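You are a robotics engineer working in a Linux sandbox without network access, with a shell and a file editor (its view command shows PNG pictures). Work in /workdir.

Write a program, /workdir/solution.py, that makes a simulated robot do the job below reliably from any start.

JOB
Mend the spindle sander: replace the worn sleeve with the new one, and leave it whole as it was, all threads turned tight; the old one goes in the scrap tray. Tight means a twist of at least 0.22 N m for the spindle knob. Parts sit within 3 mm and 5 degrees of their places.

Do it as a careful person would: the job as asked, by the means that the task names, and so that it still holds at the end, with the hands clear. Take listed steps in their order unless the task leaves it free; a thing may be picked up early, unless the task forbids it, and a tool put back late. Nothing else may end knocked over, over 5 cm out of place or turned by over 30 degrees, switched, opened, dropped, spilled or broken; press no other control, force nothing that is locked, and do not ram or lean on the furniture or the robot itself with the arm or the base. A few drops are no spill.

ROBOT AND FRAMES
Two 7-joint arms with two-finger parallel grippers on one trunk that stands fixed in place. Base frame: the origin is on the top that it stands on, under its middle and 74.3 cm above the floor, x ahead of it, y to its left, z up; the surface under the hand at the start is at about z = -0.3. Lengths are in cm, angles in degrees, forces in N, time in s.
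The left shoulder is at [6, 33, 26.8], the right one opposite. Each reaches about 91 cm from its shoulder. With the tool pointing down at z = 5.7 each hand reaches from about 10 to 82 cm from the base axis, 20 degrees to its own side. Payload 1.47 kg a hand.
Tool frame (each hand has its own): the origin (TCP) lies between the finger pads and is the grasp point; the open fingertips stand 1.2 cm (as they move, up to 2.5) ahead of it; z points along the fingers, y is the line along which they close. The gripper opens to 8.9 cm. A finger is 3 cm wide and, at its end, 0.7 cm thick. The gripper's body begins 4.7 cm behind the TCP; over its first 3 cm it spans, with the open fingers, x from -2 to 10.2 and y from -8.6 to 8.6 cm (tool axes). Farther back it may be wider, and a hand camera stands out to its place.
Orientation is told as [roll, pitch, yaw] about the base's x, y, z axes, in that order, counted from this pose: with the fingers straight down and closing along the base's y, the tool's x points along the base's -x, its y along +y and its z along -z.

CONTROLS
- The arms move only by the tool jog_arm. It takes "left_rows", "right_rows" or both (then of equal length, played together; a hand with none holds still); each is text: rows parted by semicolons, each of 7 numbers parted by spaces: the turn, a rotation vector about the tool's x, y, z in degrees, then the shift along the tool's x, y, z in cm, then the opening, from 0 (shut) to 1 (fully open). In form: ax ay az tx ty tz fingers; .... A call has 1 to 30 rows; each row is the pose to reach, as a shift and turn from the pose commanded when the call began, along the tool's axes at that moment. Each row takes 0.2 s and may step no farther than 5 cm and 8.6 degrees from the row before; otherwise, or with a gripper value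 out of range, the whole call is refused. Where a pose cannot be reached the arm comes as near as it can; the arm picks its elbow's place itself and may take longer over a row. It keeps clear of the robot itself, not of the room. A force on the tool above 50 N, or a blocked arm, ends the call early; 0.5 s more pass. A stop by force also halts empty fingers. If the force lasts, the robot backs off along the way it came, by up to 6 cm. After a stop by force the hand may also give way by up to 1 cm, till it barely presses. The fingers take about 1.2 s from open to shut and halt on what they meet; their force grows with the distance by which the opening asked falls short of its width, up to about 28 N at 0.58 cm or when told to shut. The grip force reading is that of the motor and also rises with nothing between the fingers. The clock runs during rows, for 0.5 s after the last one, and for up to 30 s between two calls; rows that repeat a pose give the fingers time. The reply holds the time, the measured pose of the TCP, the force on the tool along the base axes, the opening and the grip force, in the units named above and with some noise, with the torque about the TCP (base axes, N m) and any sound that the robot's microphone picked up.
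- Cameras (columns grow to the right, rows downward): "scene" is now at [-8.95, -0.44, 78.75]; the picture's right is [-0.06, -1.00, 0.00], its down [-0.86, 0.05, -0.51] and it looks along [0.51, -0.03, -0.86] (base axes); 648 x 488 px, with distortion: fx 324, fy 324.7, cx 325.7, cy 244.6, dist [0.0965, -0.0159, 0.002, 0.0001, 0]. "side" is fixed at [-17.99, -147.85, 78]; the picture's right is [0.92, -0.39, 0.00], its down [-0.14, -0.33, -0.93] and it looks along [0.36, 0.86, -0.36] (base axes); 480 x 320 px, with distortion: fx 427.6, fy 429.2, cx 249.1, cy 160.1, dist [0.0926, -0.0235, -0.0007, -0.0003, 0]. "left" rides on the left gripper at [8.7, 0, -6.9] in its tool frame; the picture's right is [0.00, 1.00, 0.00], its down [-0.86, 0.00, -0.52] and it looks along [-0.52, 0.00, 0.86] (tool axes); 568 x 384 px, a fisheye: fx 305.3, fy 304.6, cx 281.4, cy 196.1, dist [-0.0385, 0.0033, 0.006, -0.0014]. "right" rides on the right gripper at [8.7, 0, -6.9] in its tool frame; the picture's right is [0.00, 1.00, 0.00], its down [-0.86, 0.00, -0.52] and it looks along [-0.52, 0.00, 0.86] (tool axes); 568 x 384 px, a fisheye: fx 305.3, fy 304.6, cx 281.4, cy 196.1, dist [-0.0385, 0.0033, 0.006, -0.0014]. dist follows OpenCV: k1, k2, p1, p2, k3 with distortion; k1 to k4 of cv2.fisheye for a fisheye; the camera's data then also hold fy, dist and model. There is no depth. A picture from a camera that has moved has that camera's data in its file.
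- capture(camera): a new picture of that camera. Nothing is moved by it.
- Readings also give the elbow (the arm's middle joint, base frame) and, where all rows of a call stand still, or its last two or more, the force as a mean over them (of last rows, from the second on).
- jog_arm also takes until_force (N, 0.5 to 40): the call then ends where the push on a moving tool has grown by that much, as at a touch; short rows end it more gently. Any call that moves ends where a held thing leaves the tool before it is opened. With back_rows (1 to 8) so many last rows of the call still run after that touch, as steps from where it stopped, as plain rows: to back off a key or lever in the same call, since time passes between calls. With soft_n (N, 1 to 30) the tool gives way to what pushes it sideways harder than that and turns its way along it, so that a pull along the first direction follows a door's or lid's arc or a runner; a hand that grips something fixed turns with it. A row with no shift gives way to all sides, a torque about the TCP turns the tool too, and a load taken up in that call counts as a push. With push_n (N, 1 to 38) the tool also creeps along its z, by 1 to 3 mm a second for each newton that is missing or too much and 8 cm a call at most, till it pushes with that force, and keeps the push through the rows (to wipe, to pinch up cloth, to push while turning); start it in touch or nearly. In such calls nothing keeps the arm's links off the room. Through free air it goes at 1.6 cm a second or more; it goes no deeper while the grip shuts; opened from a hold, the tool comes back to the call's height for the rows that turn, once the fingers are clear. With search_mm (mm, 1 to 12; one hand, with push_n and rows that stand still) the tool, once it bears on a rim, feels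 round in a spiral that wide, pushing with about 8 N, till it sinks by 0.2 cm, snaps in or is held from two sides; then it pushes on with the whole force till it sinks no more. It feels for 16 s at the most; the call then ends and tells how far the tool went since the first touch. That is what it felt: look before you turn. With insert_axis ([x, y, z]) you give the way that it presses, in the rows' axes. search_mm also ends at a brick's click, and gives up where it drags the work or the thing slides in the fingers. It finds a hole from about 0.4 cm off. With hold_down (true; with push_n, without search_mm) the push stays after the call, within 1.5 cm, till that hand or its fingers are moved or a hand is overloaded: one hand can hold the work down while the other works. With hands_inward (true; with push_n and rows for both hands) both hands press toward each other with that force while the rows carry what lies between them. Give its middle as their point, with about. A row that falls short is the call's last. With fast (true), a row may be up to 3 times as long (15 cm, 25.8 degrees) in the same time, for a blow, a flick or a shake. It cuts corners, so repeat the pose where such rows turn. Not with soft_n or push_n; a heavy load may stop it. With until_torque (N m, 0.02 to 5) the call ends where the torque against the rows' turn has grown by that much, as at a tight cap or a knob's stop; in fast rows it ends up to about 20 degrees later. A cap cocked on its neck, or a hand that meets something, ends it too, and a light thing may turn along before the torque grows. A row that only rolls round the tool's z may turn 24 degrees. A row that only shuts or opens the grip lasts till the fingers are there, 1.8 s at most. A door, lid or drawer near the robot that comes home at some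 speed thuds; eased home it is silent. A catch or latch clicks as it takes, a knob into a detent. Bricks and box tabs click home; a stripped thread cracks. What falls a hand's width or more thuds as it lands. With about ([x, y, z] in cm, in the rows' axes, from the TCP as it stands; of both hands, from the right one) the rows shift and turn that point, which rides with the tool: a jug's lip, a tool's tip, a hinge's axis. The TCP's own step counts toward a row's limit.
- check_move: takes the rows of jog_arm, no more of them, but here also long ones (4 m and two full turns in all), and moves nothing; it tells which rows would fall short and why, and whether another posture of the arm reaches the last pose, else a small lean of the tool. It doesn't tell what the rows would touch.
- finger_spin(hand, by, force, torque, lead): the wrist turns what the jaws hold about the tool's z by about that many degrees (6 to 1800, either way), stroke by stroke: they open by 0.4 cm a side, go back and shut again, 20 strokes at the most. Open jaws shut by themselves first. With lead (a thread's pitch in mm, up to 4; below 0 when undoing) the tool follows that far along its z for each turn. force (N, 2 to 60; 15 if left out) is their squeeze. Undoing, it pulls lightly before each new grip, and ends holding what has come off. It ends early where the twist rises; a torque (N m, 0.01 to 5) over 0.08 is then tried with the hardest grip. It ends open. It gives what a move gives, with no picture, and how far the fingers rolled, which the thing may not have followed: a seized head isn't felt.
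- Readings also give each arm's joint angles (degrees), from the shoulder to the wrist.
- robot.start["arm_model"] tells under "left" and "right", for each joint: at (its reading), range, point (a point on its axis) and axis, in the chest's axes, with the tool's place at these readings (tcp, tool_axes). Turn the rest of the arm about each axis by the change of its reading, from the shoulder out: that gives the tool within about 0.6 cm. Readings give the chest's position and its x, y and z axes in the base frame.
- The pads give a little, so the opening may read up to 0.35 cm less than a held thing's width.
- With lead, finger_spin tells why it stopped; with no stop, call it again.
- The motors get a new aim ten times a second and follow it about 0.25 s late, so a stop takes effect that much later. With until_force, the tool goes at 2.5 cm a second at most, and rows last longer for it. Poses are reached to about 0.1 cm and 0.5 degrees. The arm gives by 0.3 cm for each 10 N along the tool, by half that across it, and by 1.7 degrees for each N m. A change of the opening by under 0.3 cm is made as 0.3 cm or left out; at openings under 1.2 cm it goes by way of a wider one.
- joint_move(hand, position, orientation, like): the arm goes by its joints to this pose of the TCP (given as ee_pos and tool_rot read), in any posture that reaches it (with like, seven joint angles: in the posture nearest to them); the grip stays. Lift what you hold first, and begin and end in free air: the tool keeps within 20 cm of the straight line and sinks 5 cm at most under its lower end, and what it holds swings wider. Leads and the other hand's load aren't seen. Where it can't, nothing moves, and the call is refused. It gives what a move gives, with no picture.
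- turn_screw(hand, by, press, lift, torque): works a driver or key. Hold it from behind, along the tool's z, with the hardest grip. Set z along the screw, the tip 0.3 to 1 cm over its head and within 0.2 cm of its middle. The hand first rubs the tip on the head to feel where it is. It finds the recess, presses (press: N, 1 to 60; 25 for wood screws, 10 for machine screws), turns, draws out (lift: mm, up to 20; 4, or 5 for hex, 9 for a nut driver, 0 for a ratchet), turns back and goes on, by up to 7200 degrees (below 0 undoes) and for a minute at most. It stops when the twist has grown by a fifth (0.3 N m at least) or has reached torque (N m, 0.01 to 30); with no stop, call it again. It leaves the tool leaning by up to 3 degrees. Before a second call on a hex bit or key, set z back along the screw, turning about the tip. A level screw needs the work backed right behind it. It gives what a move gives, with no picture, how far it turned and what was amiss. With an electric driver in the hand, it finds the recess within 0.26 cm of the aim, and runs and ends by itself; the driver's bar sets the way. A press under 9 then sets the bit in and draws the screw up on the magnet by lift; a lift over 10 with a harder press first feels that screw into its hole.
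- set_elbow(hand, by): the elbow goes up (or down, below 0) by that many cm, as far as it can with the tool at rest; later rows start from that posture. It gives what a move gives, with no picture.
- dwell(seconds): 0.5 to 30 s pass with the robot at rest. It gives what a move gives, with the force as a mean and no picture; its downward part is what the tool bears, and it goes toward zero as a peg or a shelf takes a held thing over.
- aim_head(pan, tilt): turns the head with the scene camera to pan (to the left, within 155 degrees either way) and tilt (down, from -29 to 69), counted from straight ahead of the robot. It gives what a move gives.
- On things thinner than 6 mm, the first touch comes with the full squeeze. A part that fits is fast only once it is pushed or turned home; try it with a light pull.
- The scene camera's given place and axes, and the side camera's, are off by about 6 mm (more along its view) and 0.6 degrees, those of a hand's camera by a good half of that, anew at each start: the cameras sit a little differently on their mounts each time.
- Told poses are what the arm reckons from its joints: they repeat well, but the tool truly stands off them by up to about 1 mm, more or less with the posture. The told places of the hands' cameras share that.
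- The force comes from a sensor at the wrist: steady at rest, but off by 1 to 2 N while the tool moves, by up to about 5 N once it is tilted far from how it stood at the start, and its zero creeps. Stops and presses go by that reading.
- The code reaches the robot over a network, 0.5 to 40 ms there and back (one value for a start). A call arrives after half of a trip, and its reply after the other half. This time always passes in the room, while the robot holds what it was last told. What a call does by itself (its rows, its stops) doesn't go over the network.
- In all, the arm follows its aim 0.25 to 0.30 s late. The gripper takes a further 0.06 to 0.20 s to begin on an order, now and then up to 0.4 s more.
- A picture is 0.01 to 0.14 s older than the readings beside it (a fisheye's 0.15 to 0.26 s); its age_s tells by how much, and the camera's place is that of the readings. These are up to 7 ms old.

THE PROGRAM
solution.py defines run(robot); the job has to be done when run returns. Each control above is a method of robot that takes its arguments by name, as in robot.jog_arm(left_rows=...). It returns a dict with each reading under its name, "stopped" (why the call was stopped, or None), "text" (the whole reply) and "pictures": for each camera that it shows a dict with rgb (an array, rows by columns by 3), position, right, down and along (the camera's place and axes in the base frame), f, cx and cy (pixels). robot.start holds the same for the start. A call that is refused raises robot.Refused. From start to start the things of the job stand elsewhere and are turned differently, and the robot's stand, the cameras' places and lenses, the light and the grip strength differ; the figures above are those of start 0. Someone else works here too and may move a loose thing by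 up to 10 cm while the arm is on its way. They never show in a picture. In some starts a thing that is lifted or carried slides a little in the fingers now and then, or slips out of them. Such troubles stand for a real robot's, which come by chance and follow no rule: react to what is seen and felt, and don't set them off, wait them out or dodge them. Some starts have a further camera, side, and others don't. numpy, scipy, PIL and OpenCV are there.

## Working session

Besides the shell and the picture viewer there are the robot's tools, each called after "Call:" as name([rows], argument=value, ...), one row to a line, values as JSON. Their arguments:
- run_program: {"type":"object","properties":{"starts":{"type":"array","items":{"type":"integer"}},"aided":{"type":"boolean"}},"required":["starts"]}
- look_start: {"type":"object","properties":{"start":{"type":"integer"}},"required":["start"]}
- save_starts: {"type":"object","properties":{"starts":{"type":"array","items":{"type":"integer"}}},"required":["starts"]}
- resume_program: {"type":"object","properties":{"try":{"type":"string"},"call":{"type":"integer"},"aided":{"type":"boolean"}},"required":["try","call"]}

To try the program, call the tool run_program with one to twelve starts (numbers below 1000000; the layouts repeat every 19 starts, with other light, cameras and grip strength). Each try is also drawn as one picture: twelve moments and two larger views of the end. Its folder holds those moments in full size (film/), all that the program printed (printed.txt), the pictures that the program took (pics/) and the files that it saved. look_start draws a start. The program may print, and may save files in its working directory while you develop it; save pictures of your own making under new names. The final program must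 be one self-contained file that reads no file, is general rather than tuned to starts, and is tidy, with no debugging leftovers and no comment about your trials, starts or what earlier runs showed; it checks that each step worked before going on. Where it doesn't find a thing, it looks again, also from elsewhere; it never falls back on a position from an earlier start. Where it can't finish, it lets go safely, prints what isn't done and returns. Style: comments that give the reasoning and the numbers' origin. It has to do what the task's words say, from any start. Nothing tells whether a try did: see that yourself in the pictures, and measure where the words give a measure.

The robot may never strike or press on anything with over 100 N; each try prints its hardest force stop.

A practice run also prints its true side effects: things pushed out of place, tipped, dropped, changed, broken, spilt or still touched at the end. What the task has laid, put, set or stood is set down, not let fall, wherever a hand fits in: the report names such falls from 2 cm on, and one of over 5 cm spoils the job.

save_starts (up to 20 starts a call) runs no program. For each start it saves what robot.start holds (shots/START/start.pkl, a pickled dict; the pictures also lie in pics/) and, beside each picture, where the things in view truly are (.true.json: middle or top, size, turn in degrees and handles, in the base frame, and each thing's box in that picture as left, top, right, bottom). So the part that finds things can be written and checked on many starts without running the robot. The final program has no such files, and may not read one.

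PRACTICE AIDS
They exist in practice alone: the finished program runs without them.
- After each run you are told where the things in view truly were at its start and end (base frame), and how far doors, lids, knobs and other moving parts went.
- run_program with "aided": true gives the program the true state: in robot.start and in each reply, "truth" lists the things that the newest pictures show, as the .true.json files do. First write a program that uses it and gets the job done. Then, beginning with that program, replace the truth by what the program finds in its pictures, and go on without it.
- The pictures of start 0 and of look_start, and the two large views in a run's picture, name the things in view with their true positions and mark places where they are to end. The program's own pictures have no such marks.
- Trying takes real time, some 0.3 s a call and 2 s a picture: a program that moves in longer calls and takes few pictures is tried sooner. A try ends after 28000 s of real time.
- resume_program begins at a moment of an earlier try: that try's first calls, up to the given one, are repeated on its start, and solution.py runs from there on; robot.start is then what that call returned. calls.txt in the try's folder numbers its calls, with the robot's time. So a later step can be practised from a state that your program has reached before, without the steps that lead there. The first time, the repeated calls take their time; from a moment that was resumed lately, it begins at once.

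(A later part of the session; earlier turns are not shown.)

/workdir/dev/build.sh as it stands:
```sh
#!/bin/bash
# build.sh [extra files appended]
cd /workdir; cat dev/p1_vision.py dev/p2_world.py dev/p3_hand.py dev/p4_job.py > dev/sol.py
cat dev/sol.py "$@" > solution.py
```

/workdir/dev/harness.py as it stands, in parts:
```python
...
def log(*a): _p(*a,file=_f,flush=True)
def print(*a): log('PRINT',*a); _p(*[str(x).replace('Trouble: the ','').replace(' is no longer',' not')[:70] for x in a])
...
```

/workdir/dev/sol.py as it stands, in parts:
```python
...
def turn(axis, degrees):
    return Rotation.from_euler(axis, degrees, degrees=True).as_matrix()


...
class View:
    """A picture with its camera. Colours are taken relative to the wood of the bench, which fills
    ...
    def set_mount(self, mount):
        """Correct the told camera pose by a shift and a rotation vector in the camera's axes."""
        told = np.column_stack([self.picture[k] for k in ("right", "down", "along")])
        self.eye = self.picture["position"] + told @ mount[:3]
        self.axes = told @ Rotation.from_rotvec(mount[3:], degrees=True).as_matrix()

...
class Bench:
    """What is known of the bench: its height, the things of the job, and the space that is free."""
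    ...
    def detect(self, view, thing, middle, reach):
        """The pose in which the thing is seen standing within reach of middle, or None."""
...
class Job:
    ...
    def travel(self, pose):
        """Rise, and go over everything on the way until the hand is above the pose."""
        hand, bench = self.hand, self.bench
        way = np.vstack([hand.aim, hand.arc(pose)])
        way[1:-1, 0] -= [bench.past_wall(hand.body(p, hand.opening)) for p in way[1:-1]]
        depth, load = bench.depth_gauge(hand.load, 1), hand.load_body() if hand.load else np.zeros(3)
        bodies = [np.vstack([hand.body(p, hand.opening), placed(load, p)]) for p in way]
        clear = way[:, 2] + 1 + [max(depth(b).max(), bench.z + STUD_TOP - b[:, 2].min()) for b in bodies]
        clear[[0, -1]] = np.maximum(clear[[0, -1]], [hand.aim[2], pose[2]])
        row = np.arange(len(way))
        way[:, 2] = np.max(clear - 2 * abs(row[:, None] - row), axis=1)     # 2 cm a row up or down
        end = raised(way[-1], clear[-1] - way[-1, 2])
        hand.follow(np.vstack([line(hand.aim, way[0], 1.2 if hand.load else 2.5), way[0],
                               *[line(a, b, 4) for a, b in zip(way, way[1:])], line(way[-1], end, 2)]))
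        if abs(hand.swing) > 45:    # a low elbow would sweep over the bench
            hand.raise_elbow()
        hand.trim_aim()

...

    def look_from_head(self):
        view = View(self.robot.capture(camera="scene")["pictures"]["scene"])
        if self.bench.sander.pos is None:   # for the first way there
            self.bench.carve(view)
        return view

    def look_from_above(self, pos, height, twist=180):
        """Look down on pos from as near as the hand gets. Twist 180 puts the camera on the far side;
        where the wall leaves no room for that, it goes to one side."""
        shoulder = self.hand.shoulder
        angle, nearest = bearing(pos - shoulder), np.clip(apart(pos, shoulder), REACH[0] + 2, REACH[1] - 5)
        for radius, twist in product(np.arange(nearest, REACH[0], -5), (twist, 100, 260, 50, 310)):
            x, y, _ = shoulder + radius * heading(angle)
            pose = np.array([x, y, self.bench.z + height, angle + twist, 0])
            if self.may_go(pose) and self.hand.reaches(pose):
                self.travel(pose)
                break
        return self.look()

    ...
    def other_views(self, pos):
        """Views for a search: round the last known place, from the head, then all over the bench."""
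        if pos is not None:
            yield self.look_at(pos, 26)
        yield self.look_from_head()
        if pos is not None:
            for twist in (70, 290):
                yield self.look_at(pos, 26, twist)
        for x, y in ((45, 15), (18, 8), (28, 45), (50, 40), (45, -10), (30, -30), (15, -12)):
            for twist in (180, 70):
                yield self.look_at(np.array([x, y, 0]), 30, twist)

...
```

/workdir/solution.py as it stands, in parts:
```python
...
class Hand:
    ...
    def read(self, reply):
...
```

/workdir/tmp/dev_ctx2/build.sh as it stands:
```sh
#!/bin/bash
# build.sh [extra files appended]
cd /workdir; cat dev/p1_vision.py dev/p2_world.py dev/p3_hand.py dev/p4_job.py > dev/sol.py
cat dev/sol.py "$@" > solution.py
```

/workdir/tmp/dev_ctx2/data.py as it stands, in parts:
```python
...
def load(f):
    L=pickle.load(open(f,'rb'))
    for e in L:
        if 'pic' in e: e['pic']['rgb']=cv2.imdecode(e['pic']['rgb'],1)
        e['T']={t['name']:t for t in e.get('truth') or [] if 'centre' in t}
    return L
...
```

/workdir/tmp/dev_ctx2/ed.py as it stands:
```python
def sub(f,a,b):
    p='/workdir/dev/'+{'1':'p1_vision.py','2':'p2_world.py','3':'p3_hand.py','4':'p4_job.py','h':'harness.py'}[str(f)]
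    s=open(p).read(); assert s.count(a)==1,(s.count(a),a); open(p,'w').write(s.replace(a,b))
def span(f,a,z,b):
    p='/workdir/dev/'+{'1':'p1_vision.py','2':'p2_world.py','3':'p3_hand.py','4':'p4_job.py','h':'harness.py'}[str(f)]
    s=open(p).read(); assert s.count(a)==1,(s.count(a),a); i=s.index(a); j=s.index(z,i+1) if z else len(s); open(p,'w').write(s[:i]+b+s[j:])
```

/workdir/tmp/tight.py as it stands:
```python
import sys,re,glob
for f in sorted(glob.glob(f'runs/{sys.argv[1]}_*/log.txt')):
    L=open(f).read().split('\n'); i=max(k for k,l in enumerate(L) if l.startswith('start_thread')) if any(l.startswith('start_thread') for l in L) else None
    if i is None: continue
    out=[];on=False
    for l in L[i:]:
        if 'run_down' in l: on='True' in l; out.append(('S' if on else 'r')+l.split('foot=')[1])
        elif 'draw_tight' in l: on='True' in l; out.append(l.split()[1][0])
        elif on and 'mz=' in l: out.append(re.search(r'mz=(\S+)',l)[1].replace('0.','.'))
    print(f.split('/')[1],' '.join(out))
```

View /workdir/tmp/w4.png

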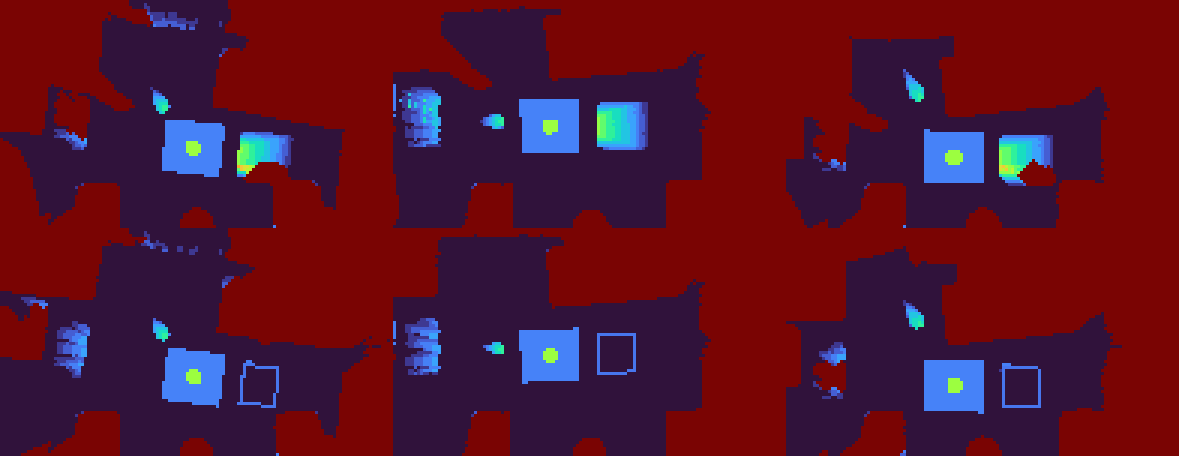

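```bash
cd /workdir/dev && python - <<'E'
from ed import *
span(4,'    def look_from_head(self):','    def look_from_above','')
sub(4,'        yield self.look_from_head()\n','        yield View(self.robot.capture(camera="scene")["pictures"]["scene"])\n')
sub(4,'''        way[:, 2] = np.max(clear - 2 * abs(row[:, None] - row), axis=1)     # 2 cm a row up or down
''','''        slope = 2 if hand.load else 0   # cm a row: a load might fall and keeps low, an empty hand stays high
        way[:, 2] = np.max(clear - slope * abs(row[:, None] - row), axis=1)
''')
E
cd .. && dev/build.sh dev/harness.py && awk 'length>112' dev/sol.py; cp dev/sol.py tmp/sol_042.py; cat tmp/stats.py | head -30
```

```text
import sys,re,glob,numpy as np,collections
S=collections.defaultdict(list)
for f in sorted(sum([glob.glob(f'runs/{a}_*/log.txt') for a in sys.argv[1:]],[])):
    L=open(f).read().split('\n'); st=f.split('/')[1]; part=''; fm=(0,''); first=False
    for l in L:
        if l.startswith(('put_on','fasten','scrap','take_off')): part=l.split(' ',1)[1].strip()
        m=re.match(r'  locate (.*) seated=(\w+) sup=\(\[([\d.]+).*z=(\S+)',l)
        if m: S['locate sup '+m[1]].append(float(m[3])); S['locate z '+m[1]].append(float(m[4]))
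        m=re.match(r'  sight (.*) True match=\(\[([\d.]+)',l)
        if m: S['sight '+m[1]].append(float(m[2]))
        if re.match(r'  sight (.*) False',l): print(st,l[:80])
        m=re.match(r'  check_load (.*) sup=\(\[([\d.]+).*err=\[(.*?)\]',l)
        if m: e=eval(m[3]); S['load sup '+m[1]].append(float(m[2])); S['load err '+m[1]].append(np.hypot(e[0],e[1])); S['load ez '+m[1]].append(e[2])
        m=re.match(r'  grip (.*) sup=\(\[([\d.]+)',l)
        if m: S['grip sup '+m[1]].append(float(m[2]))
        if 'search_mm' in l: S['search '+part].append(1)
        m=re.search(r' f=\[(.*?)\]',l)
        if m: fm=max(fm,(np.linalg.norm(eval(m[1])),l))
        m=re.search(r'q3,7=(\S+),',l)
        if m: S['swing'].append(float(m[1]))
    S['max force'].append(fm[0])
    if fm[0]>14: print(st,fm[1][:170])
for k in sorted(S): print(f'{k:24s} n={len(S[k])}',np.round(np.percentile(S[k],[0,50,100]),2))
```

Call:
run_program(starts=[137,105,152,162,164,153,156,168,160,157])

```text
start 137: the program ran to its end; ended at 533 s after 307 calls; force stops 0; side effects: none; picture: runs/042_start137/film.png
truly, at the start (base frame, cm): new sleeve middle [40.3, 11.1, 3.1], turned 23.0 degrees; drum washer middle [25.8, 0.9, 12.0], turned -97.0 degrees; spindle knob middle [25.8, 0.8, 13.7], turned -97.0 degrees; worn sleeve middle [25.8, 0.9, 7.7], turned -97.0 degrees; scrap tray top [23.1, -20.9, -0.3], turned -97.0 degrees; leaflet middle [45.8, -28.0, 12.6], turned -100.0 degrees; scrap tray middle [23.1, -20.9, 1.3], turned -97.0 degrees
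truly, at the end (base frame, cm): new sleeve middle [25.8, 0.9, 7.7], turned 22.0 degrees; drum washer middle [25.8, 0.9, 12.0], turned -101.0 degrees; spindle knob middle [25.9, 1.0, 13.7], turned 26.0 degrees; worn sleeve middle [23.3, -20.8, 3.5], turned -126.0 degrees; scrap tray top [23.1, -20.9, -0.3], turned -97.0 degrees; scrap tray middle [23.1, -20.9, 1.3], turned -97.0 degrees; leaflet middle [45.8, -28.0, 12.6], turned -100.0 degrees
The sander has its new sleeve and the knob is tight; the worn sleeve i

start 105: the program ran to its end; ended at 621 s after 375 calls; force stops 0; side effects: none; picture: runs/042_start105/film.png
truly, at the start (base frame, cm): new sleeve middle [35.3, 30.2, 3.1], turned 118.0 degrees; drum washer middle [33.0, 13.1, 11.9], turned -89.0 degrees; spindle knob middle [33.0, 13.0, 13.6], turned -89.0 degrees; worn sleeve middle [33.0, 13.1, 7.7], turned -89.0 degrees; scrap tray top [33.5, -8.8, -0.3], turned -89.0 degrees; leaflet middle [60.3, -7.5, 12.5], turned -85.0 degrees; scrap tray middle [33.5, -8.8, 1.3], turned -89.0 degrees
truly, at the end (base frame, cm): new sleeve middle [32.9, 13.1, 7.6], turned 104.0 degrees; drum washer middle [33.0, 13.1, 11.9], turned -53.0 degrees; spindle knob middle [33.0, 13.0, 13.6], turned -99.0 degrees; worn sleeve middle [33.7, -8.6, 3.5], turned -89.0 degrees; scrap tray top [33.5, -8.8, -0.3], turned -89.0 degrees; scrap tray middle [33.5, -8.8, 1.3], turned -89.0 degrees; leaflet middle [60.3, -7.5, 12.5], turned -85.0 degrees
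washer not where it was seen
The sander has its new sleeve and the knob is tight; the worn sleeve i

start 152: the program ran to its end; ended at 544 s after 324 calls; force stops 0; side effects: none; picture: runs/042_start152/film.png
truly, at the start (base frame, cm): new sleeve middle [37.9, 17.8, 3.4], turned 21.0 degrees; drum washer middle [34.0, 0.5, 12.2], turned -91.0 degrees; spindle knob middle [34.0, 0.4, 13.9], turned -91.0 degrees; worn sleeve middle [34.0, 0.5, 8.0], turned -91.0 degrees; scrap tray top [33.7, -21.5, 0.0], turned -91.0 degrees; leaflet middle [56.5, -19.7, 12.8], turned -85.0 degrees; scrap tray middle [33.7, -21.5, 1.6], turned -91.0 degrees; pale diagonal middle [36.3, 42.0, 1.5], turned -91.0 degrees; pale diagonal middle [31.8, 42.1, 1.5], turned -91.0 degrees; pale diagonal middle [40.8, 41.9, 1.5], turned -91.0 degrees; pale diagonal middle [45.3, 41.9, 1.5], turned -91.0 degrees; diagonal holder middle [38.5, 42.0, 0.4], turned -91.0 degrees
truly, at the end (base frame, cm): new sleeve middle [34.0, 0.5, 8.0], turned 20.0 degrees; drum washer middle [34.0, 0.5, 12.2], turned -77.0 degrees; spindle knob middle [34.1, 0.4, 13.9], turned -37.0 degrees; worn sleeve middle [33.7, -21.4, 3.8], turned -109.0 degrees; scrap tray top [33.7, -21.5, 0.0], turned -91.0 degrees; scrap tray middle [33.7, -21.5, 1.6], turned -91.0 degrees; leaflet middle [56.5, -19.7, 12.8], turned -85.0 degrees
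knob not where it was seen
The sander has its new sleeve and the knob is tight; the worn sleeve i

start 162: the program ran to its end; ended at 518 s after 307 calls; force stops 0; side effects: none; picture: runs/042_start162/film.png
truly, at the start (base frame, cm): new sleeve middle [35.3, 30.2, 3.0], turned 118.0 degrees; drum washer middle [33.0, 13.1, 11.8], turned -89.0 degrees; spindle knob middle [33.0, 13.0, 13.5], turned -89.0 degrees; worn sleeve middle [33.0, 13.1, 7.6], turned -89.0 degrees; scrap tray top [33.5, -8.8, -0.4], turned -89.0 degrees; leaflet middle [60.3, -7.5, 12.4], turned -85.0 degrees; scrap tray middle [33.5, -8.8, 1.2], turned -89.0 degrees; pale diagonal middle [38.3, 54.8, 1.1], turned -89.0 degrees; pale diagonal middle [42.8, 54.9, 1.1], turned -89.0 degrees; pale diagonal middle [33.8, 54.7, 1.1], turned -89.0 degrees; diagonal holder middle [36.0, 54.7, 0.0], turned -89.0 degrees; pale diagonal middle [29.3, 54.6, 1.1], turned -89.0 degrees
truly, at the end (base frame, cm): new sleeve middle [33.0, 13.2, 7.6], turned 117.0 degrees; drum washer middle [32.9, 13.2, 11.8], turned -135.0 degrees; spindle knob middle [33.0, 13.3, 13.5], turned 85.0 degrees; worn sleeve middle [33.7, -8.9, 3.4], turned -74.0 degrees; scrap tray top [33.5, -8.8, -0.4], turned -89.0 degrees; scrap tray middle [33.5, -8.8, 1.2], turned -89.0 degrees; leaflet middle [60.3, -7.5, 12.4], turned -85.0 degrees
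The sander has its new sleeve and the knob is tight; the worn sleeve i

start 164: the program ran to its end; ended at 600 s after 348 calls; force stops 0; side effects: none; picture: runs/042_start164/film.png
truly, at the start (base frame, cm): new sleeve middle [12.0, 24.6, 3.5], turned -30.0 degrees; drum washer middle [19.3, 4.9, 12.3], turned -85.0 degrees; spindle knob middle [19.3, 4.7, 14.0], turned -85.0 degrees; worn sleeve middle [19.3, 4.9, 8.1], turned -85.0 degrees; scrap tray top [21.1, -17.0, 0.1], turned -85.0 degrees; leaflet middle [43.8, -13.6, 13.0], turned -76.0 degrees; scrap tray middle [21.1, -17.0, 1.7], turned -85.0 degrees; pale diagonal middle [26.6, 47.1, 1.6], turned -85.0 degrees
truly, at the end (base frame, cm): new sleeve middle [19.2, 4.8, 8.1], turned -29.0 degrees; drum washer middle [19.3, 4.9, 12.3], turned -45.0 degrees; spindle knob middle [19.3, 5.0, 14.0], turned 75.0 degrees; worn sleeve middle [21.1, -17.0, 3.9], turned -85.0 degrees; scrap tray top [21.1, -17.0, 0.1], turned -85.0 degrees; scrap tray middle [21.1, -17.0, 1.7], turned -85.0 degrees; leaflet middle [43.8, -13.6, 13.0], turned -76.0 degrees
The sander has its new sleeve and the knob is tight; the worn sleeve i

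start 153: the program ran to its end; ended at 582 s after 348 calls; force stops 0; side effects: none; picture: runs/042_start153/film.png
truly, at the start (base frame, cm): new sleeve middle [17.1, 27.2, 3.5], turned -20.0 degrees; drum washer middle [22.2, 4.1, 12.3], turned -87.0 degrees; spindle knob middle [22.2, 4.0, 14.0], turned -87.0 degrees; worn sleeve middle [22.2, 4.1, 8.1], turned -87.0 degrees; scrap tray top [23.2, -17.8, 0.1], turned -87.0 degrees; leaflet middle [43.6, -21.1, 12.9], turned -85.0 degrees; pale diagonal middle [31.1, 46.1, 1.6], turned -87.0 degrees; pale diagonal middle [26.6, 45.9, 1.6], turned -87.0 degrees; pale diagonal middle [22.1, 45.7, 1.6], turned -87.0 degrees; diagonal holder middle [24.3, 45.8, 0.5], turned -87.0 degrees; pale diagonal middle [17.6, 45.5, 1.6], turned -87.0 degrees
truly, at the end (base frame, cm): new sleeve middle [22.2, 4.1, 8.1], turned -20.0 degrees; drum washer middle [22.1, 4.1, 12.3], turned -89.0 degrees; spindle knob middle [22.0, 4.2, 14.0], turned 168.0 degrees; worn sleeve middle [23.2, -17.5, 3.9], turned -103.0 degrees; scrap tray top [23.1, -17.8, 0.1], turned -87.0 degrees; scrap tray middle [23.1, -17.8, 1.7], turned -87.0 degrees; leaflet middle [43.6, -21.1, 12.9], turned -85.0 degrees
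washer not where it was seen
The sander has its new sleeve and the knob is tight; the worn sleeve i

start 156: the program ran to its end; ended at 560 s after 323 calls; force stops 0; side effects: none; picture: runs/042_start156/film.png
truly, at the start (base frame, cm): new sleeve middle [40.3, 11.1, 3.2], turned 23.0 degrees; drum washer middle [25.8, 0.9, 12.0], turned -97.0 degrees; spindle knob middle [25.8, 0.8, 13.7], turned -97.0 degrees; worn sleeve middle [25.8, 0.9, 7.8], turned -97.0 degrees; scrap tray top [23.1, -20.9, -0.2], turned -97.0 degrees; leaflet middle [45.8, -28.0, 12.6], turned -100.0 degrees; scrap tray middle [23.1, -20.9, 1.4], turned -97.0 degrees
truly, at the end (base frame, cm): new sleeve middle [25.8, 0.8, 7.8], turned 25.0 degrees; drum washer middle [25.7, 0.9, 12.0], turned -130.0 degrees; spindle knob middle [25.7, 1.0, 13.7], turned 135.0 degrees; worn sleeve middle [23.3, -20.7, 3.6], turned -111.0 degrees; scrap tray top [23.2, -20.9, -0.2], turned -97.0 degrees; scrap tray middle [23.2, -20.9, 1.4], turned -97.0 degrees; leaflet middle [45.8, -28.0, 12.6], turned -100.0 degrees
knob not where it was seen
The sander has its new sleeve and the knob is tight; the worn sleeve i

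start 168: the program ran to its end; ended at 526 s after 308 calls; force stops 0; side effects: none; picture: runs/042_start168/film.png
truly, at the start (base frame, cm): new sleeve middle [36.6, 5.0, 3.0], turned 69.0 degrees; drum washer middle [26.7, -7.3, 11.9], turned -93.0 degrees; spindle knob middle [26.7, -7.5, 13.6], turned -93.0 degrees; worn sleeve middle [26.7, -7.3, 7.6], turned -93.0 degrees; scrap tray top [25.7, -29.3, -0.4], turned -93.0 degrees; leaflet middle [46.2, -36.2, 12.5], turned -96.0 degrees; scrap tray middle [25.7, -29.3, 1.2], turned -93.0 degrees
truly, at the end (base frame, cm): new sleeve middle [26.8, -7.3, 7.6], turned 54.0 degrees; drum washer middle [26.6, -7.3, 11.9], turned -95.0 degrees; spindle knob middle [26.6, -7.2, 13.6], turned 130.0 degrees; worn sleeve middle [25.7, -29.4, 3.4], turned -62.0 degrees; scrap tray top [25.7, -29.3, -0.4], turned -93.0 degrees; scrap tray middle [25.7, -29.3, 1.2], turned -93.0 degrees; leaflet middle [46.2, -36.2, 12.5], turned -96.0 degrees
The sander has its new sleeve and the knob is tight; the worn sleeve i

start 160: the program ran to its end; ended at 533 s after 315 calls; force stops 0; side effects: none; picture: runs/042_start160/film.png
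truly, at the start (base frame, cm): new sleeve middle [44.4, 21.7, 3.5], turned -131.0 degrees; drum washer middle [22.9, 9.4, 12.4], turned -91.0 degrees; spindle knob middle [22.9, 9.2, 14.1], turned -91.0 degrees; worn sleeve middle [22.9, 9.4, 8.1], turned -91.0 degrees; scrap tray top [22.5, -12.6, 0.1], turned -91.0 degrees; leaflet middle [48.3, -8.3, 13.0], turned -83.0 degrees; scrap tray middle [22.5, -12.6, 1.7], turned -91.0 degrees
truly, at the end (base frame, cm): new sleeve middle [22.9, 9.3, 8.1], turned -132.0 degrees; drum washer middle [22.8, 9.4, 12.4], turned -3.0 degrees; spindle knob middle [22.8, 9.5, 14.1], turned 137.0 degrees; worn sleeve middle [22.3, -12.5, 3.9], turned -106.0 degrees; scrap tray top [22.5, -12.6, 0.1], turned -91.0 degrees; scrap tray middle [22.5, -12.6, 1.7], turned -91.0 degrees; leaflet middle [48.3, -8.3, 13.0], turned -83.0 degrees
The sander has its new sleeve and the knob is tight; the worn sleeve i

start 157: the program ran to its end; ended at 515 s after 309 calls; force stops 0; side effects: none; picture: runs/042_start157/film.png
truly, at the start (base frame, cm): new sleeve middle [25.2, 20.8, 3.7], turned -116.0 degrees; drum washer middle [34.5, -0.3, 12.6], turned -86.0 degrees; spindle knob middle [34.5, -0.4, 14.3], turned -86.0 degrees; worn sleeve middle [34.5, -0.3, 8.3], turned -86.0 degrees; scrap tray top [36.0, -22.3, 0.3], turned -86.0 degrees; scrap tray middle [36.0, -22.3, 1.9], turned -86.0 degrees; leaflet middle [58.6, -19.1, 13.2], turned -81.0 degrees; pale diagonal middle [33.4, 41.2, 1.8], turned -86.0 degrees; pale diagonal middle [37.9, 41.5, 1.8], turned -86.0 degrees; pale diagonal middle [28.9, 40.9, 1.8], turned -86.0 degrees; pale diagonal middle [42.4, 41.8, 1.8], turned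 -86.0 degrees; diagonal holder middle [35.7, 41.4, 0.7], turned -86.0 degrees
truly, at the end (base frame, cm): new sleeve middle [34.5, -0.3, 8.3], turned -132.0 degrees; drum washer middle [34.5, -0.2, 12.6], turned -87.0 degrees; spindle knob middle [34.6, -0.2, 14.3], turned 34.0 degrees; worn sleeve middle [36.0, -22.4, 4.1], turned -86.0 degrees; scrap tray top [36.0, -22.2, 0.3], turned -86.0 degrees; scrap tray middle [36.0, -22.2, 1.9], turned -86.0 degrees; leaflet middle [58.6, -19.1, 13.2], turned -81.0 degrees
The sander has its new sleeve and the knob is tight; the worn sleeve i
```

```bash
cd /workdir; python tmp/stats.py 042 | grep -v "^load\|^locate z"; python tmp/c1.py | head -3; echo; grep "choose\|PRINT\| check \|sight [wk]\|locate w" runs/042_start105/log.txt | grep -v worn| cut -c1-110 | tr '\n' ';' | sed 's/  */ /g; s/match=([^)]*)//g; s/tilt[^;]*//g'; echo; python - <<'E'
import pickle,glob,numpy as np
for f in sorted(glob.glob('/workdir/runs/042*/log.pkl'))[:5]:
    L=pickle.load(open(f,'rb')); print([round(e['p'][2]-e['bz']) for e in L[1:13]])
E
python tmp/tight.py 042 | cut -c1-170
```

```text
grip sup knob            n=10 [0.76 0.83 0.88]
grip sup new sleeve      n=12 [0.74 0.94 0.96]
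grip sup washer          n=11 [0.85 0.93 0.98]
locate sup knob          n=20 [0.74 0.86 0.95]
locate sup new sleeve    n=10 [0.67 0.89 0.96]
locate sup washer        n=10 [0.76 0.83 0.97]
max force                n=10 [ 5.16  7.13 10.67]
search new sleeve        n=4 [1. 1. 1.]
sight knob               n=24 [0.76 0.85 1.  ]
sight new sleeve         n=22 [0.41 0.65 0.72]
sight sander             n=30 [0.51 0.98 1.  ]
sight scrap tray         n=20 [0.21 0.5  0.7 ]
sight washer             n=25 [0.65 0.83 1.  ]
sight worn sleeve        n=10 [0.5  0.54 0.6 ]
swing                    n=2187 [-53.  18.  75.]
66 bare filled 0.005 0.04
137 0.02 []
20 0.01 []

 choose left [46.0, 31.2, 2.2, 184.3, 0.0]; sight knob True  pos=[46.0, 30.95, 0.5] ; locate washer seated=True sup=([], 0) z=12.20 yaw=0; choose left [33.0, 13.2, 13.0, 180.0, 0.0]; choose left [16.0, 7.9, 0.9, 180.0, 0.0]; sight washer True  pos=[15.98, 7.76, -0.29] ; choose right [33.0, 13.2, 10.9, 225.0, 0.0]; choose right [33.7, -8.6, 6.9, 225.0, 0.0]; choose left [35.4, 30.3, 6.3, 179.9, 0.0]; choose left [33.0, 13.2, 20.1, 164.9, 0.0]; sight washer True  pos=[16.02, 7.75, -0.29] ; locate washer seated=False sup=([], 0) z=0.01 yaw=-0; choose left [16.0, 7.8, 1.6, 105.0, 0.0];PRINT Trouble: the washer is no longer where it was seen; sight washer True  pos=[10.32, 13.79, -0.29] ; sight washer True  pos=[10.39, 13.83, -0.29] ; locate washer seated=False sup=([], 0) z=0.01 yaw=0; choose left [10.1, 13.8, 1.9, 15.0, -15.0]; choose left [33.0, 31.7, 1.9, 60.0, -15.2]; sight washer True  pos=[33.16, 31.94, -0.29] ; choose left [33.2, 31.9, 1.6, 180.0, 0.0]; choose left [33.1, 13.2, 15.4, 180.0, 0.0]; locate washer seated=True sup=([0.93], 1) z=12.21 yaw=0; sight knob True  pos=[46.02, 30.97, 0.5] ; choose left [46.0, 31.1, 2.1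, 185.0, 0.0];
[30, 30, 25, 20, 25, 20, 28, 30, 25, 20, 25, 20]
[30, 30, 25, 20, 25, 20, 28, 30, 25, 20, 25, 20]
[30, 30, 25, 20, 25, 20, 28, 30, 25, 24, 25, 20]
[30, 30, 25, 20, 25, 20, 28, 30, 25, 20, 25, 20]
[30, 30, 25, 20, 25, 20, 28, 30, 25, 20, 25, 20]
042_start105 r13.62 r13.53 r13.43 r13.32 r13.21 r13.09 S13.03 .17 .18 .18 .17 .22 .23 .26 .3 .3 .34 .21 .26 .43 .54 .59 .3 .43 F F T -.01 .0 -.01 .0
042_start137 r13.55 r13.44 r13.34 r13.23 r13.11 r13.01 S12.91 .4 .12 .7 .68 .79 .52 T .0 .01 .0 .06 .65 .48 .57 .61 T .01 .0 .0
042_start152 r13.56 r13.45 r13.38 r13.25 r13.16 r13.06 S13.02 .35 .47 .62 .7 .82 T .0 .0 .0 .02 .67 .74 .64 .62 T .0 .0 .0 .0
042_start153 r13.58 r13.48 r13.36 r13.25 r13.14 r13.03 r12.92 S12.86 .34 .31 .52 .69 .53 .82 T .0 .0 .0 .22 .47 .61 .57 .59 T -.01 .0 -.01 .01
042_start156 r13.57 r13.47 r13.36 r13.27 r13.17 r13.05 S12.98 .27 .3 .38 .51 .79 .59 .68 T .0 .01 .0 .29 .58 .57 .59 .55 T .0 .0 .0
042_start157 r13.58 r13.47 r13.34 r13.23 r13.13 r13.04 S12.98 .3 .38 .61 .69 .76 .65 T .0 -.01 -.01 .01 .7 .45 .64 .55 T .0 -.01 -.01
042_start160 r13.51 r13.41 r13.30 r13.19 r13.11 r13.03 r12.93 S12.86 .1 .25 .48 .68 .84 .79 T .01 .02 .02 -.16 .61 .66 .52 .58 T .01 .02 .03 .02
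042_start162 r13.59 r13.51 r13.42 r13.32 r13.24 r13.13 S13.03 .09 .42 .23 .67 .64 .84 .72 T .02 .02 .03 -.06 .69 .57 .55 .62 T .02 .03 .02
042_start164 r13.58 r13.50 r13.42 r13.34 r13.27 r13.19 r13.12 S13.08 .12 .15 .14 .18 .24 .2 .27 .22 .21 .31 .38 .27 .39 .44 .43 .52 .59 F T -.01 .0 -.01
042_start168 r13.59 r13.44 r13.36 r13.23 r13.13 r13.03 S12.93 .23 .47 .68 .68 .67 T -.02 -.02 -.02 -.05 .5 .47 .48 .53 T -.02 -.01 -.02
```

```bash
cd /workdir && grep -H "q3,7=[67][0-9]," runs/042*/log.txt | sed 's/mz=.*q3/q3/; s/runs.042_//; s/.log.txt//' | cut -c1-150 | awk 'NR%3==1' | head -12; grep -H "sight scrap tray True match=(\[0.[23]" runs/04[12]*/log.txt -n | cut -c1-130
```

```text
start156:    51 jog l  t=78.5 p=[25.8, 1.13, 24.25] r=[-0.1, 0.2, -103.2] f=[-0.2, 0.4, -0.5] q3,7=61,95  
start168:    260 jog l  t=434.7 p=[26.67, -7.22, 15.76] r=[0.1, 0.2, -29.6] f=[0.0, 0.4, 0.2] q3,7=75,-140  
runs/041_start150/log.txt:157:  sight scrap tray True match=([0.36], 1) pos=[25.95, -21.62, -0.82] tilt=0.0 
runs/042_start152/log.txt:32:  sight scrap tray True match=([0.23], 1) pos=[33.95, -22.17, -0.43] tilt=0.0 
runs/042_start168/log.txt:31:  sight scrap tray True match=([0.21], 1) pos=[25.88, -29.96, -0.77] tilt=0.0 
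```

```bash
cd /workdir && dev/build.sh && cmp solution.py tmp/sol_042.py && python - <<'E'
import ast,re,collections
s=open('/workdir/solution.py').read(); t=ast.parse(s)
words=collections.Counter(re.findall(r'\w+',s))
names={n.name for n in ast.walk(t) if isinstance(n,(ast.FunctionDef,ast.ClassDef))}|{n.id for n in ast.walk(t) if isinstance(n,ast.Name) and isinstance(n.ctx,ast.Store)}|{n.attr for n in ast.walk(t) if isinstance(n,ast.Attribute) and isinstance(n.ctx,ast.Store)}
print('used once:',[n for n in names if words[n]<2]); print(len(s.split('\n')),max(map(len,s.split('\n'))))
print([l for l in s.split('\n') if re.search(r'truth|open\(|pickle|start \d|trial|debug|runs? (showed|\d)|TODO',l)])
E
```

```text
used once: []
1437 112
[]
```

Call:
run_program(starts=[3001,3003,3004,3005,3006,3007,3008,3009,3010,3011])

```text
start 3001: the program ran to its end; ended at 589 s after 348 calls; force stops 0; side effects: none; picture: runs/043_start3001/film.png
truly, at the start (base frame, cm): new sleeve middle [17.5, 16.5, 3.6], turned 150.0 degrees; drum washer middle [26.3, -0.4, 12.4], turned -94.0 degrees; spindle knob middle [26.3, -0.6, 14.1], turned -94.0 degrees; worn sleeve middle [26.3, -0.4, 8.2], turned -94.0 degrees; scrap tray top [24.7, -22.4, 0.2], turned -94.0 degrees; leaflet middle [49.8, -24.0, 13.0], turned -83.0 degrees; scrap tray middle [24.7, -22.4, 1.8], turned -94.0 degrees
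truly, at the end (base frame, cm): new sleeve middle [26.4, -0.5, 8.2], turned 149.0 degrees; drum washer middle [26.3, -0.4, 12.4], turned -67.0 degrees; spindle knob middle [26.5, -0.4, 14.1], turned 24.0 degrees; worn sleeve middle [24.8, -22.5, 4.0], turned -94.0 degrees; scrap tray top [24.7, -22.4, 0.2], turned -94.0 degrees; scrap tray middle [24.7, -22.4, 1.8], turned -94.0 degrees; leaflet middle [49.8, -24.0, 13.0], turned -83.0 degrees
Trouble: the new sleeve is no longer where it was seen
The sander has its new sleeve and the knob is tight; the worn sleeve is in the scrap tray.

start 3003: the program ran to its end; ended at 606 s after 354 calls; force stops 0; side effects: none; picture: runs/043_start3003/film.png
truly, at the start (base frame, cm): new sleeve middle [17.1, 27.2, 3.0], turned -20.0 degrees; drum washer middle [22.2, 4.1, 11.8], turned -87.0 degrees; spindle knob middle [22.2, 4.0, 13.5], turned -87.0 degrees; worn sleeve middle [22.2, 4.1, 7.6], turned -87.0 degrees; scrap tray top [23.2, -17.8, -0.4], turned -87.0 degrees; leaflet middle [43.6, -21.1, 12.5], turned -85.0 degrees; scrap tray middle [23.2, -17.8, 1.2], turned -87.0 degrees
truly, at the end (base frame, cm): new sleeve middle [22.2, 4.1, 7.6], turned 25.0 degrees; drum washer middle [22.2, 4.2, 11.8], turned -89.0 degrees; spindle knob middle [22.0, 4.2, 13.5], turned 168.0 degrees; worn sleeve middle [23.3, -17.5, 3.4], turned -87.0 degrees; scrap tray top [23.2, -17.8, -0.4], turned -87.0 degrees; scrap tray middle [23.2, -17.8, 1.2], turned -87.0 degrees; leaflet middle [43.6, -21.1, 12.5], turned -85.0 degrees
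Trouble: the new sleeve is no longer where it was seen
The sander has its new sleeve and the knob is tight; the worn sleeve is in the scrap tray.

start 3004: the program ran to its end; ended at 528 s after 310 calls; force stops 0; side effects: none; picture: runs/043_start3004/film.png
truly, at the start (base frame, cm): new sleeve middle [43.6, 23.3, 3.5], turned -58.0 degrees; drum washer middle [32.8, 1.1, 12.4], turned -94.0 degrees; spindle knob middle [32.8, 1.0, 14.1], turned -94.0 degrees; worn sleeve middle [32.8, 1.1, 8.1], turned -94.0 degrees; scrap tray top [31.1, -20.8, 0.1], turned -94.0 degrees; scrap tray middle [31.1, -20.8, 1.7], turned -94.0 degrees; leaflet middle [58.2, -25.9, 13.0], turned -93.0 degrees; pale diagonal middle [37.8, 42.4, 1.6], turned -94.0 degrees; pale diagonal middle [33.3, 42.7, 1.6], turned -94.0 degrees; pale diagonal middle [42.2, 42.0, 1.6], turned -94.0 degrees
truly, at the end (base frame, cm): new sleeve middle [32.7, 1.1, 8.1], turned -58.0 degrees; drum washer middle [32.8, 1.1, 12.4], turned -97.0 degrees; spindle knob middle [32.9, 1.2, 14.1], turned 34.0 degrees; worn sleeve middle [31.1, -20.7, 3.9], turned -110.0 degrees; scrap tray top [31.1, -20.8, 0.1], turned -94.0 degrees; scrap tray middle [31.1, -20.8, 1.7], turned -94.0 degrees; leaflet middle [58.2, -25.9, 13.0], turned -93.0 degrees
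The sander has its new sleeve and the knob is tight; the worn sleeve is in the scrap tray.

start 3005: the program ran to its end; ended at 548 s after 326 calls; force stops 0; side effects: none; picture: runs/043_start3005/film.png
truly, at the start (base frame, cm): new sleeve middle [25.7, 20.0, 2.8], turned -161.0 degrees; drum washer middle [26.3, 0.5, 11.7], turned -86.0 degrees; spindle knob middle [26.3, 0.4, 13.4], turned -86.0 degrees; worn sleeve middle [26.3, 0.5, 7.4], turned -86.0 degrees; scrap tray top [27.7, -21.4, -0.6], turned -86.0 degrees; leaflet middle [48.5, -23.6, 12.3], turned -86.0 degrees; scrap tray middle [27.7, -21.4, 1.0], turned -86.0 degrees
truly, at the end (base frame, cm): new sleeve middle [26.3, 0.5, 7.4], turned -177.0 degrees; drum washer middle [26.2, 0.5, 11.7], turned -6.0 degrees; spindle knob middle [26.1, 0.6, 13.4], turned 169.0 degrees; worn sleeve middle [27.6, -21.4, 3.2], turned -101.0 degrees; scrap tray top [27.8, -21.4, -0.6], turned -86.0 degrees; scrap tray middle [27.8, -21.4, 1.0], turned -86.0 degrees; leaflet middle [48.5, -23.6, 12.3], turned -86.0 degrees
Trouble: the washer is no longer in the fingers
The sander has its new sleeve and the knob is tight; the worn sleeve is in the scrap tray.

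start 3006: the program ran to its end; ended at 546 s after 313 calls; force stops 0; side effects: none; picture: runs/043_start3006/film.png
truly, at the start (base frame, cm): new sleeve middle [40.3, 11.1, 3.4], turned 23.0 degrees; drum washer middle [25.8, 0.9, 12.3], turned -97.0 degrees; spindle knob middle [25.8, 0.8, 14.0], turned -97.0 degrees; worn sleeve middle [25.8, 0.9, 8.0], turned -97.0 degrees; scrap tray top [23.1, -20.9, 0.0], turned -97.0 degrees; leaflet middle [45.8, -28.0, 12.9], turned -100.0 degrees; scrap tray middle [23.1, -20.9, 1.6], turned -97.0 degrees; pale diagonal middle [41.5, 40.8, 1.5], turned -97.0 degrees; pale diagonal middle [37.0, 41.3, 1.5], turned -97.0 degrees
truly, at the end (base frame, cm): new sleeve middle [25.8, 0.8, 8.0], turned 24.0 degrees; drum washer middle [25.8, 0.8, 12.3], turned -126.0 degrees; spindle knob middle [25.8, 0.8, 14.0], turned -78.0 degrees; worn sleeve middle [23.2, -20.8, 3.8], turned -96.0 degrees; scrap tray top [23.1, -20.9, 0.0], turned -97.0 degrees; scrap tray middle [23.1, -20.9, 1.6], turned -97.0 degrees; leaflet middle [45.8, -28.0, 12.9], turned -100.0 degrees
The sander has its new sleeve and the knob is tight; the worn sleeve is in the scrap tray.

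start 3007: the program ran to its end; ended at 599 s after 367 calls; force stops 0; side effects: none; picture: runs/043_start3007/film.png
truly, at the start (base frame, cm): new sleeve middle [25.2, 20.8, 3.0], turned -116.0 degrees; drum washer middle [34.5, -0.3, 11.8], turned -86.0 degrees; spindle knob middle [34.5, -0.5, 13.5], turned -86.0 degrees; worn sleeve middle [34.5, -0.3, 7.6], turned -86.0 degrees; scrap tray top [36.0, -22.3, -0.4], turned -86.0 degrees; leaflet middle [58.6, -19.1, 12.4], turned -81.0 degrees; scrap tray middle [36.0, -22.3, 1.2], turned -86.0 degrees
truly, at the end (base frame, cm): new sleeve middle [34.5, -0.3, 7.6], turned -117.0 degrees; drum washer middle [34.5, -0.3, 11.8], turned -102.0 degrees; spindle knob middle [34.6, -0.2, 13.5], turned 36.0 degrees; worn sleeve middle [36.0, -22.1, 3.4], turned -86.0 degrees; scrap tray top [36.0, -22.3, -0.4], turned -86.0 degrees; scrap tray middle [36.0, -22.3, 1.2], turned -86.0 degrees; leaflet middle [58.6, -19.1, 12.4], turned -81.0 degrees
The sander has its new sleeve and the knob is tight; the worn sleeve is in the scrap tray.

start 3008: the program ran to its end; ended at 523 s after 317 calls; force stops 0; side effects: none; picture: runs/043_start3008/film.png
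truly, at the start (base frame, cm): new sleeve middle [43.1, 21.4, 3.3], turned -65.0 degrees; drum washer middle [28.0, 9.8, 12.1], turned -89.0 degrees; spindle knob middle [28.0, 9.7, 13.8], turned -89.0 degrees; worn sleeve middle [28.0, 9.8, 7.9], turned -89.0 degrees; scrap tray top [28.4, -12.2, -0.1], turned -89.0 degrees; leaflet middle [54.3, -16.4, 12.7], turned -84.0 degrees; scrap tray middle [28.4, -12.2, 1.5], turned -89.0 degrees
truly, at the end (base frame, cm): new sleeve middle [27.9, 9.8, 7.9], turned -96.0 degrees; drum washer middle [27.9, 9.8, 12.1], turned -120.0 degrees; spindle knob middle [28.1, 9.9, 13.8], turned 32.0 degrees; worn sleeve middle [28.6, -12.4, 3.7], turned -119.0 degrees; scrap tray top [28.4, -12.2, -0.1], turned -89.0 degrees; scrap tray middle [28.4, -12.2, 1.5], turned -89.0 degrees; leaflet middle [54.3, -16.4, 12.7], turned -84.0 degrees
The sander has its new sleeve and the knob is tight; the worn sleeve is in the scrap tray.

start 3009: the program ran to its end; ended at 589 s after 357 calls; force stops 0; side effects: none; picture: runs/043_start3009/film.png
truly, at the start (base frame, cm): new sleeve middle [20.6, 17.7, 3.6], turned -16.0 degrees; drum washer middle [32.2, 0.0, 12.4], turned -87.0 degrees; spindle knob middle [32.2, -0.1, 14.1], turned -87.0 degrees; worn sleeve middle [32.2, 0.0, 8.2], turned -87.0 degrees; scrap tray top [33.2, -22.0, 0.2], turned -87.0 degrees; scrap tray middle [33.2, -22.0, 1.8], turned -87.0 degrees; leaflet middle [57.4, -12.5, 13.1], turned -84.0 degrees; pale diagonal middle [36.7, 41.7, 1.7], turned -87.0 degrees; pale diagonal middle [32.2, 41.5, 1.7], turned -87.0 degrees; pale diagonal middle [41.2, 41.9, 1.7], turned -87.0 degrees; pale diagonal middle [27.7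, 41.3, 1.7], turned -87.0 degrees; diagonal holder middle [34.4, 41.6, 0.6], turned -87.0 degrees
truly, at the end (base frame, cm): new sleeve middle [32.2, 0.0, 8.2], turned -16.0 degrees; drum washer middle [32.3, 0.0, 12.5], turned -91.0 degrees; spindle knob middle [32.3, 0.1, 14.2], turned 69.0 degrees; worn sleeve middle [33.4, -22.0, 4.0], turned -80.0 degrees; scrap tray top [33.2, -22.0, 0.2], turned -87.0 degrees; leaflet middle [57.4, -12.5, 13.1], turned -84.0 degrees; scrap tray middle [33.2, -22.0, 1.8], turned -87.0 degrees
Trouble: the fingers met something on their way to the washer
Trouble: the washer is no longer in the fingers
The sander has its new sleeve and the knob is tight; the worn sleeve is in the scrap tray.

start 3010: the program ran to its end; ended at 572 s after 346 calls; force stops 0; side effects: none; picture: runs/043_start3010/film.png
truly, at the start (base frame, cm): new sleeve middle [44.4, 21.7, 3.2], turned -131.0 degrees; drum washer middle [22.9, 9.4, 12.1], turned -91.0 degrees; spindle knob middle [22.9, 9.2, 13.8], turned -91.0 degrees; worn sleeve middle [22.9, 9.4, 7.8], turned -91.0 degrees; scrap tray top [22.5, -12.6, -0.2], turned -91.0 degrees; leaflet middle [48.3, -8.3, 12.7], turned -83.0 degrees; pale diagonal middle [34.4, 50.7, 1.3], turned -91.0 degrees; pale diagonal middle [29.9, 50.7, 1.3], turned -91.0 degrees; scrap tray middle [22.5, -12.6, 1.4], turned -91.0 degrees; pale diagonal middle [25.4, 50.8, 1.3], turned -91.0 degrees; diagonal holder middle [27.6, 50.8, 0.2], turned -91.0 degrees
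truly, at the end (base frame, cm): new sleeve middle [22.8, 9.3, 7.8], turned -134.0 degrees; drum washer middle [22.8, 9.3, 12.0], turned -128.0 degrees; spindle knob middle [23.0, 9.4, 13.7], turned -1.0 degrees; worn sleeve middle [22.7, -12.4, 3.6], turned -121.0 degrees; scrap tray top [22.5, -12.6, -0.2], turned -91.0 degrees; scrap tray middle [22.5, -12.6, 1.4], turned -91.0 degrees; leaflet middle [48.3, -8.3, 12.7], turned -83.0 degrees
The sander has its new sleeve and the knob is tight; the worn sleeve is in the scrap tray.

start 3011: the program ran to its end; ended at 553 s after 322 calls; force stops 0; side effects: none; picture: runs/043_start3011/film.png
truly, at the start (base frame, cm): new sleeve middle [27.1, 20.2, 2.9], turned -10.0 degrees; drum washer middle [26.7, 4.7, 11.8], turned -97.0 degrees; spindle knob middle [26.7, 4.6, 13.5], turned -97.0 degrees; worn sleeve middle [26.7, 4.7, 7.5], turned -97.0 degrees; scrap tray top [24.1, -17.1, -0.5], turned -97.0 degrees; leaflet middle [47.5, -16.4, 12.4], turned -103.0 degrees; scrap tray middle [24.1, -17.1, 1.1], turned -97.0 degrees
truly, at the end (base frame, cm): new sleeve middle [26.7, 4.8, 7.5], turned -20.0 degrees; drum washer middle [26.7, 4.6, 11.8], turned -71.0 degrees; spindle knob middle [26.9, 4.8, 13.5], turned 31.0 degrees; worn sleeve middle [24.1, -17.3, 3.3], turned -111.0 degrees; scrap tray top [24.1, -17.1, -0.5], turned -97.0 degrees; scrap tray middle [24.1, -17.1, 1.1], turned -97.0 degrees; leaflet middle [47.5, -16.4, 12.4], turned -103.0 degrees
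Trouble: the knob is no longer where it was seen
The sander has its new sleeve and the knob is tight; the worn sleeve is in the scrap tray.
```

```bash
cd /workdir; ls runs/043_start3009; sed -n '1,2p;228,240p' runs/043_start3009/calls.txt | cut -c1-170; echo; tail -95 runs/043_start3007/calls.txt | grep -c " 4.0000 "; ls runs/043_start3009/pics | tr '\n' ' ' | sed 's/[0-9]*_[a-z]*.json//g' | cut -c1-900
```

```text
calls.txt
film
film.png
pics
printed.txt
solution.py
1 3.0 s jog_arm
2 6.1 s jog_arm
228 378.0 s jog_arm
229 381.6 s jog_arm
230 384.9 s jog_arm
231 385.9 s dwell
232 386.0 s capture
233 386.8 s jog_arm
234 388.7 s jog_arm
235 390.6 s jog_arm
236 390.7 s check_move
237 393.7 s jog_arm
238 395.8 s jog_arm
239 395.8 s check_move
240 398.6 s jog_arm

0
 000_left.png  000_right.png  000_scene.png  000_side.png  005_scene.png  011_right.png  015_right.png  021_right.png  026_right.png  031_right.png  036_right.png  054_left.png  059_left.png  066_left.png  071_left.png  076_left.png  081_left.png  094_left.png  158_left.png  175_left.png  184_right.png  192_right.png  197_right.png  206_right.png  216_left.png  221_left.png  230_left.png  233_left.png  241_left.png  246_left.png  250_left.png  259_left.png  263_left.png  270_left.png  281_left.png  285_left.png  290_left.png  294_left.png  299_left.png  305_left.png  312_left.png  318_left.png  324_left.png  328_left.png  335_left.png  342_left.png  346_left.png  402_left.png 
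```

View /workdir/runs/043_start3009/film.png

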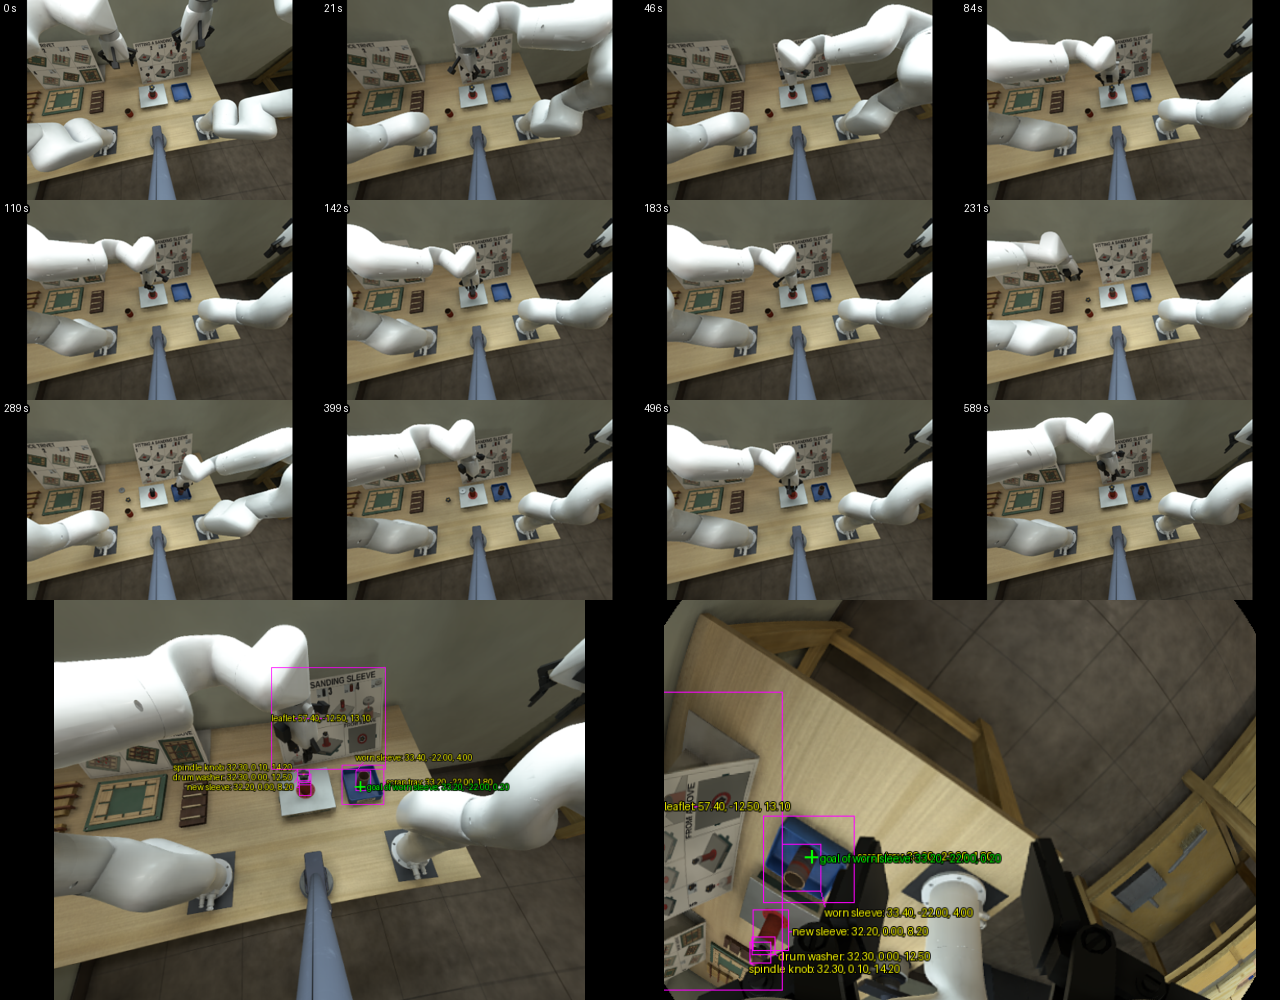

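```bash
cd /workdir && python - <<'E'
import sys,json; sys.path.insert(0,'dev')
from sol import *
b=Bench(); b.sander.pos=np.array([32.2,0,-0.2]); b.sander.rot=turn('z',3); b.filled[:]=0; b.knob.seated=False
for n in (259,263,270):
    d=json.load(open(f'runs/043_start3009/pics/{n}_left.json')); d={k:(np.array(v) if isinstance(v,list) else v) for k,v in d.items()}
    d['rgb']=cv2.imread(f'runs/043_start3009/pics/{n}_left.png')[...,::-1]
    try:
        p=b.detect(View(d),b.washer,np.array([42,24,0]),14); print(n,np.round(d['position'],1),p and np.round(p[1],1))
    except Exception as e: print(repr(e),list(d))
E
```

```text
259 [50.2 22.  24.8] [41.2 18.4  0.3]
263 [37.6 10.4 24.7] [41.1 18.2  0.3]
270 [40.9  9.7  9.1] [41.1 18.1  0.3]
```

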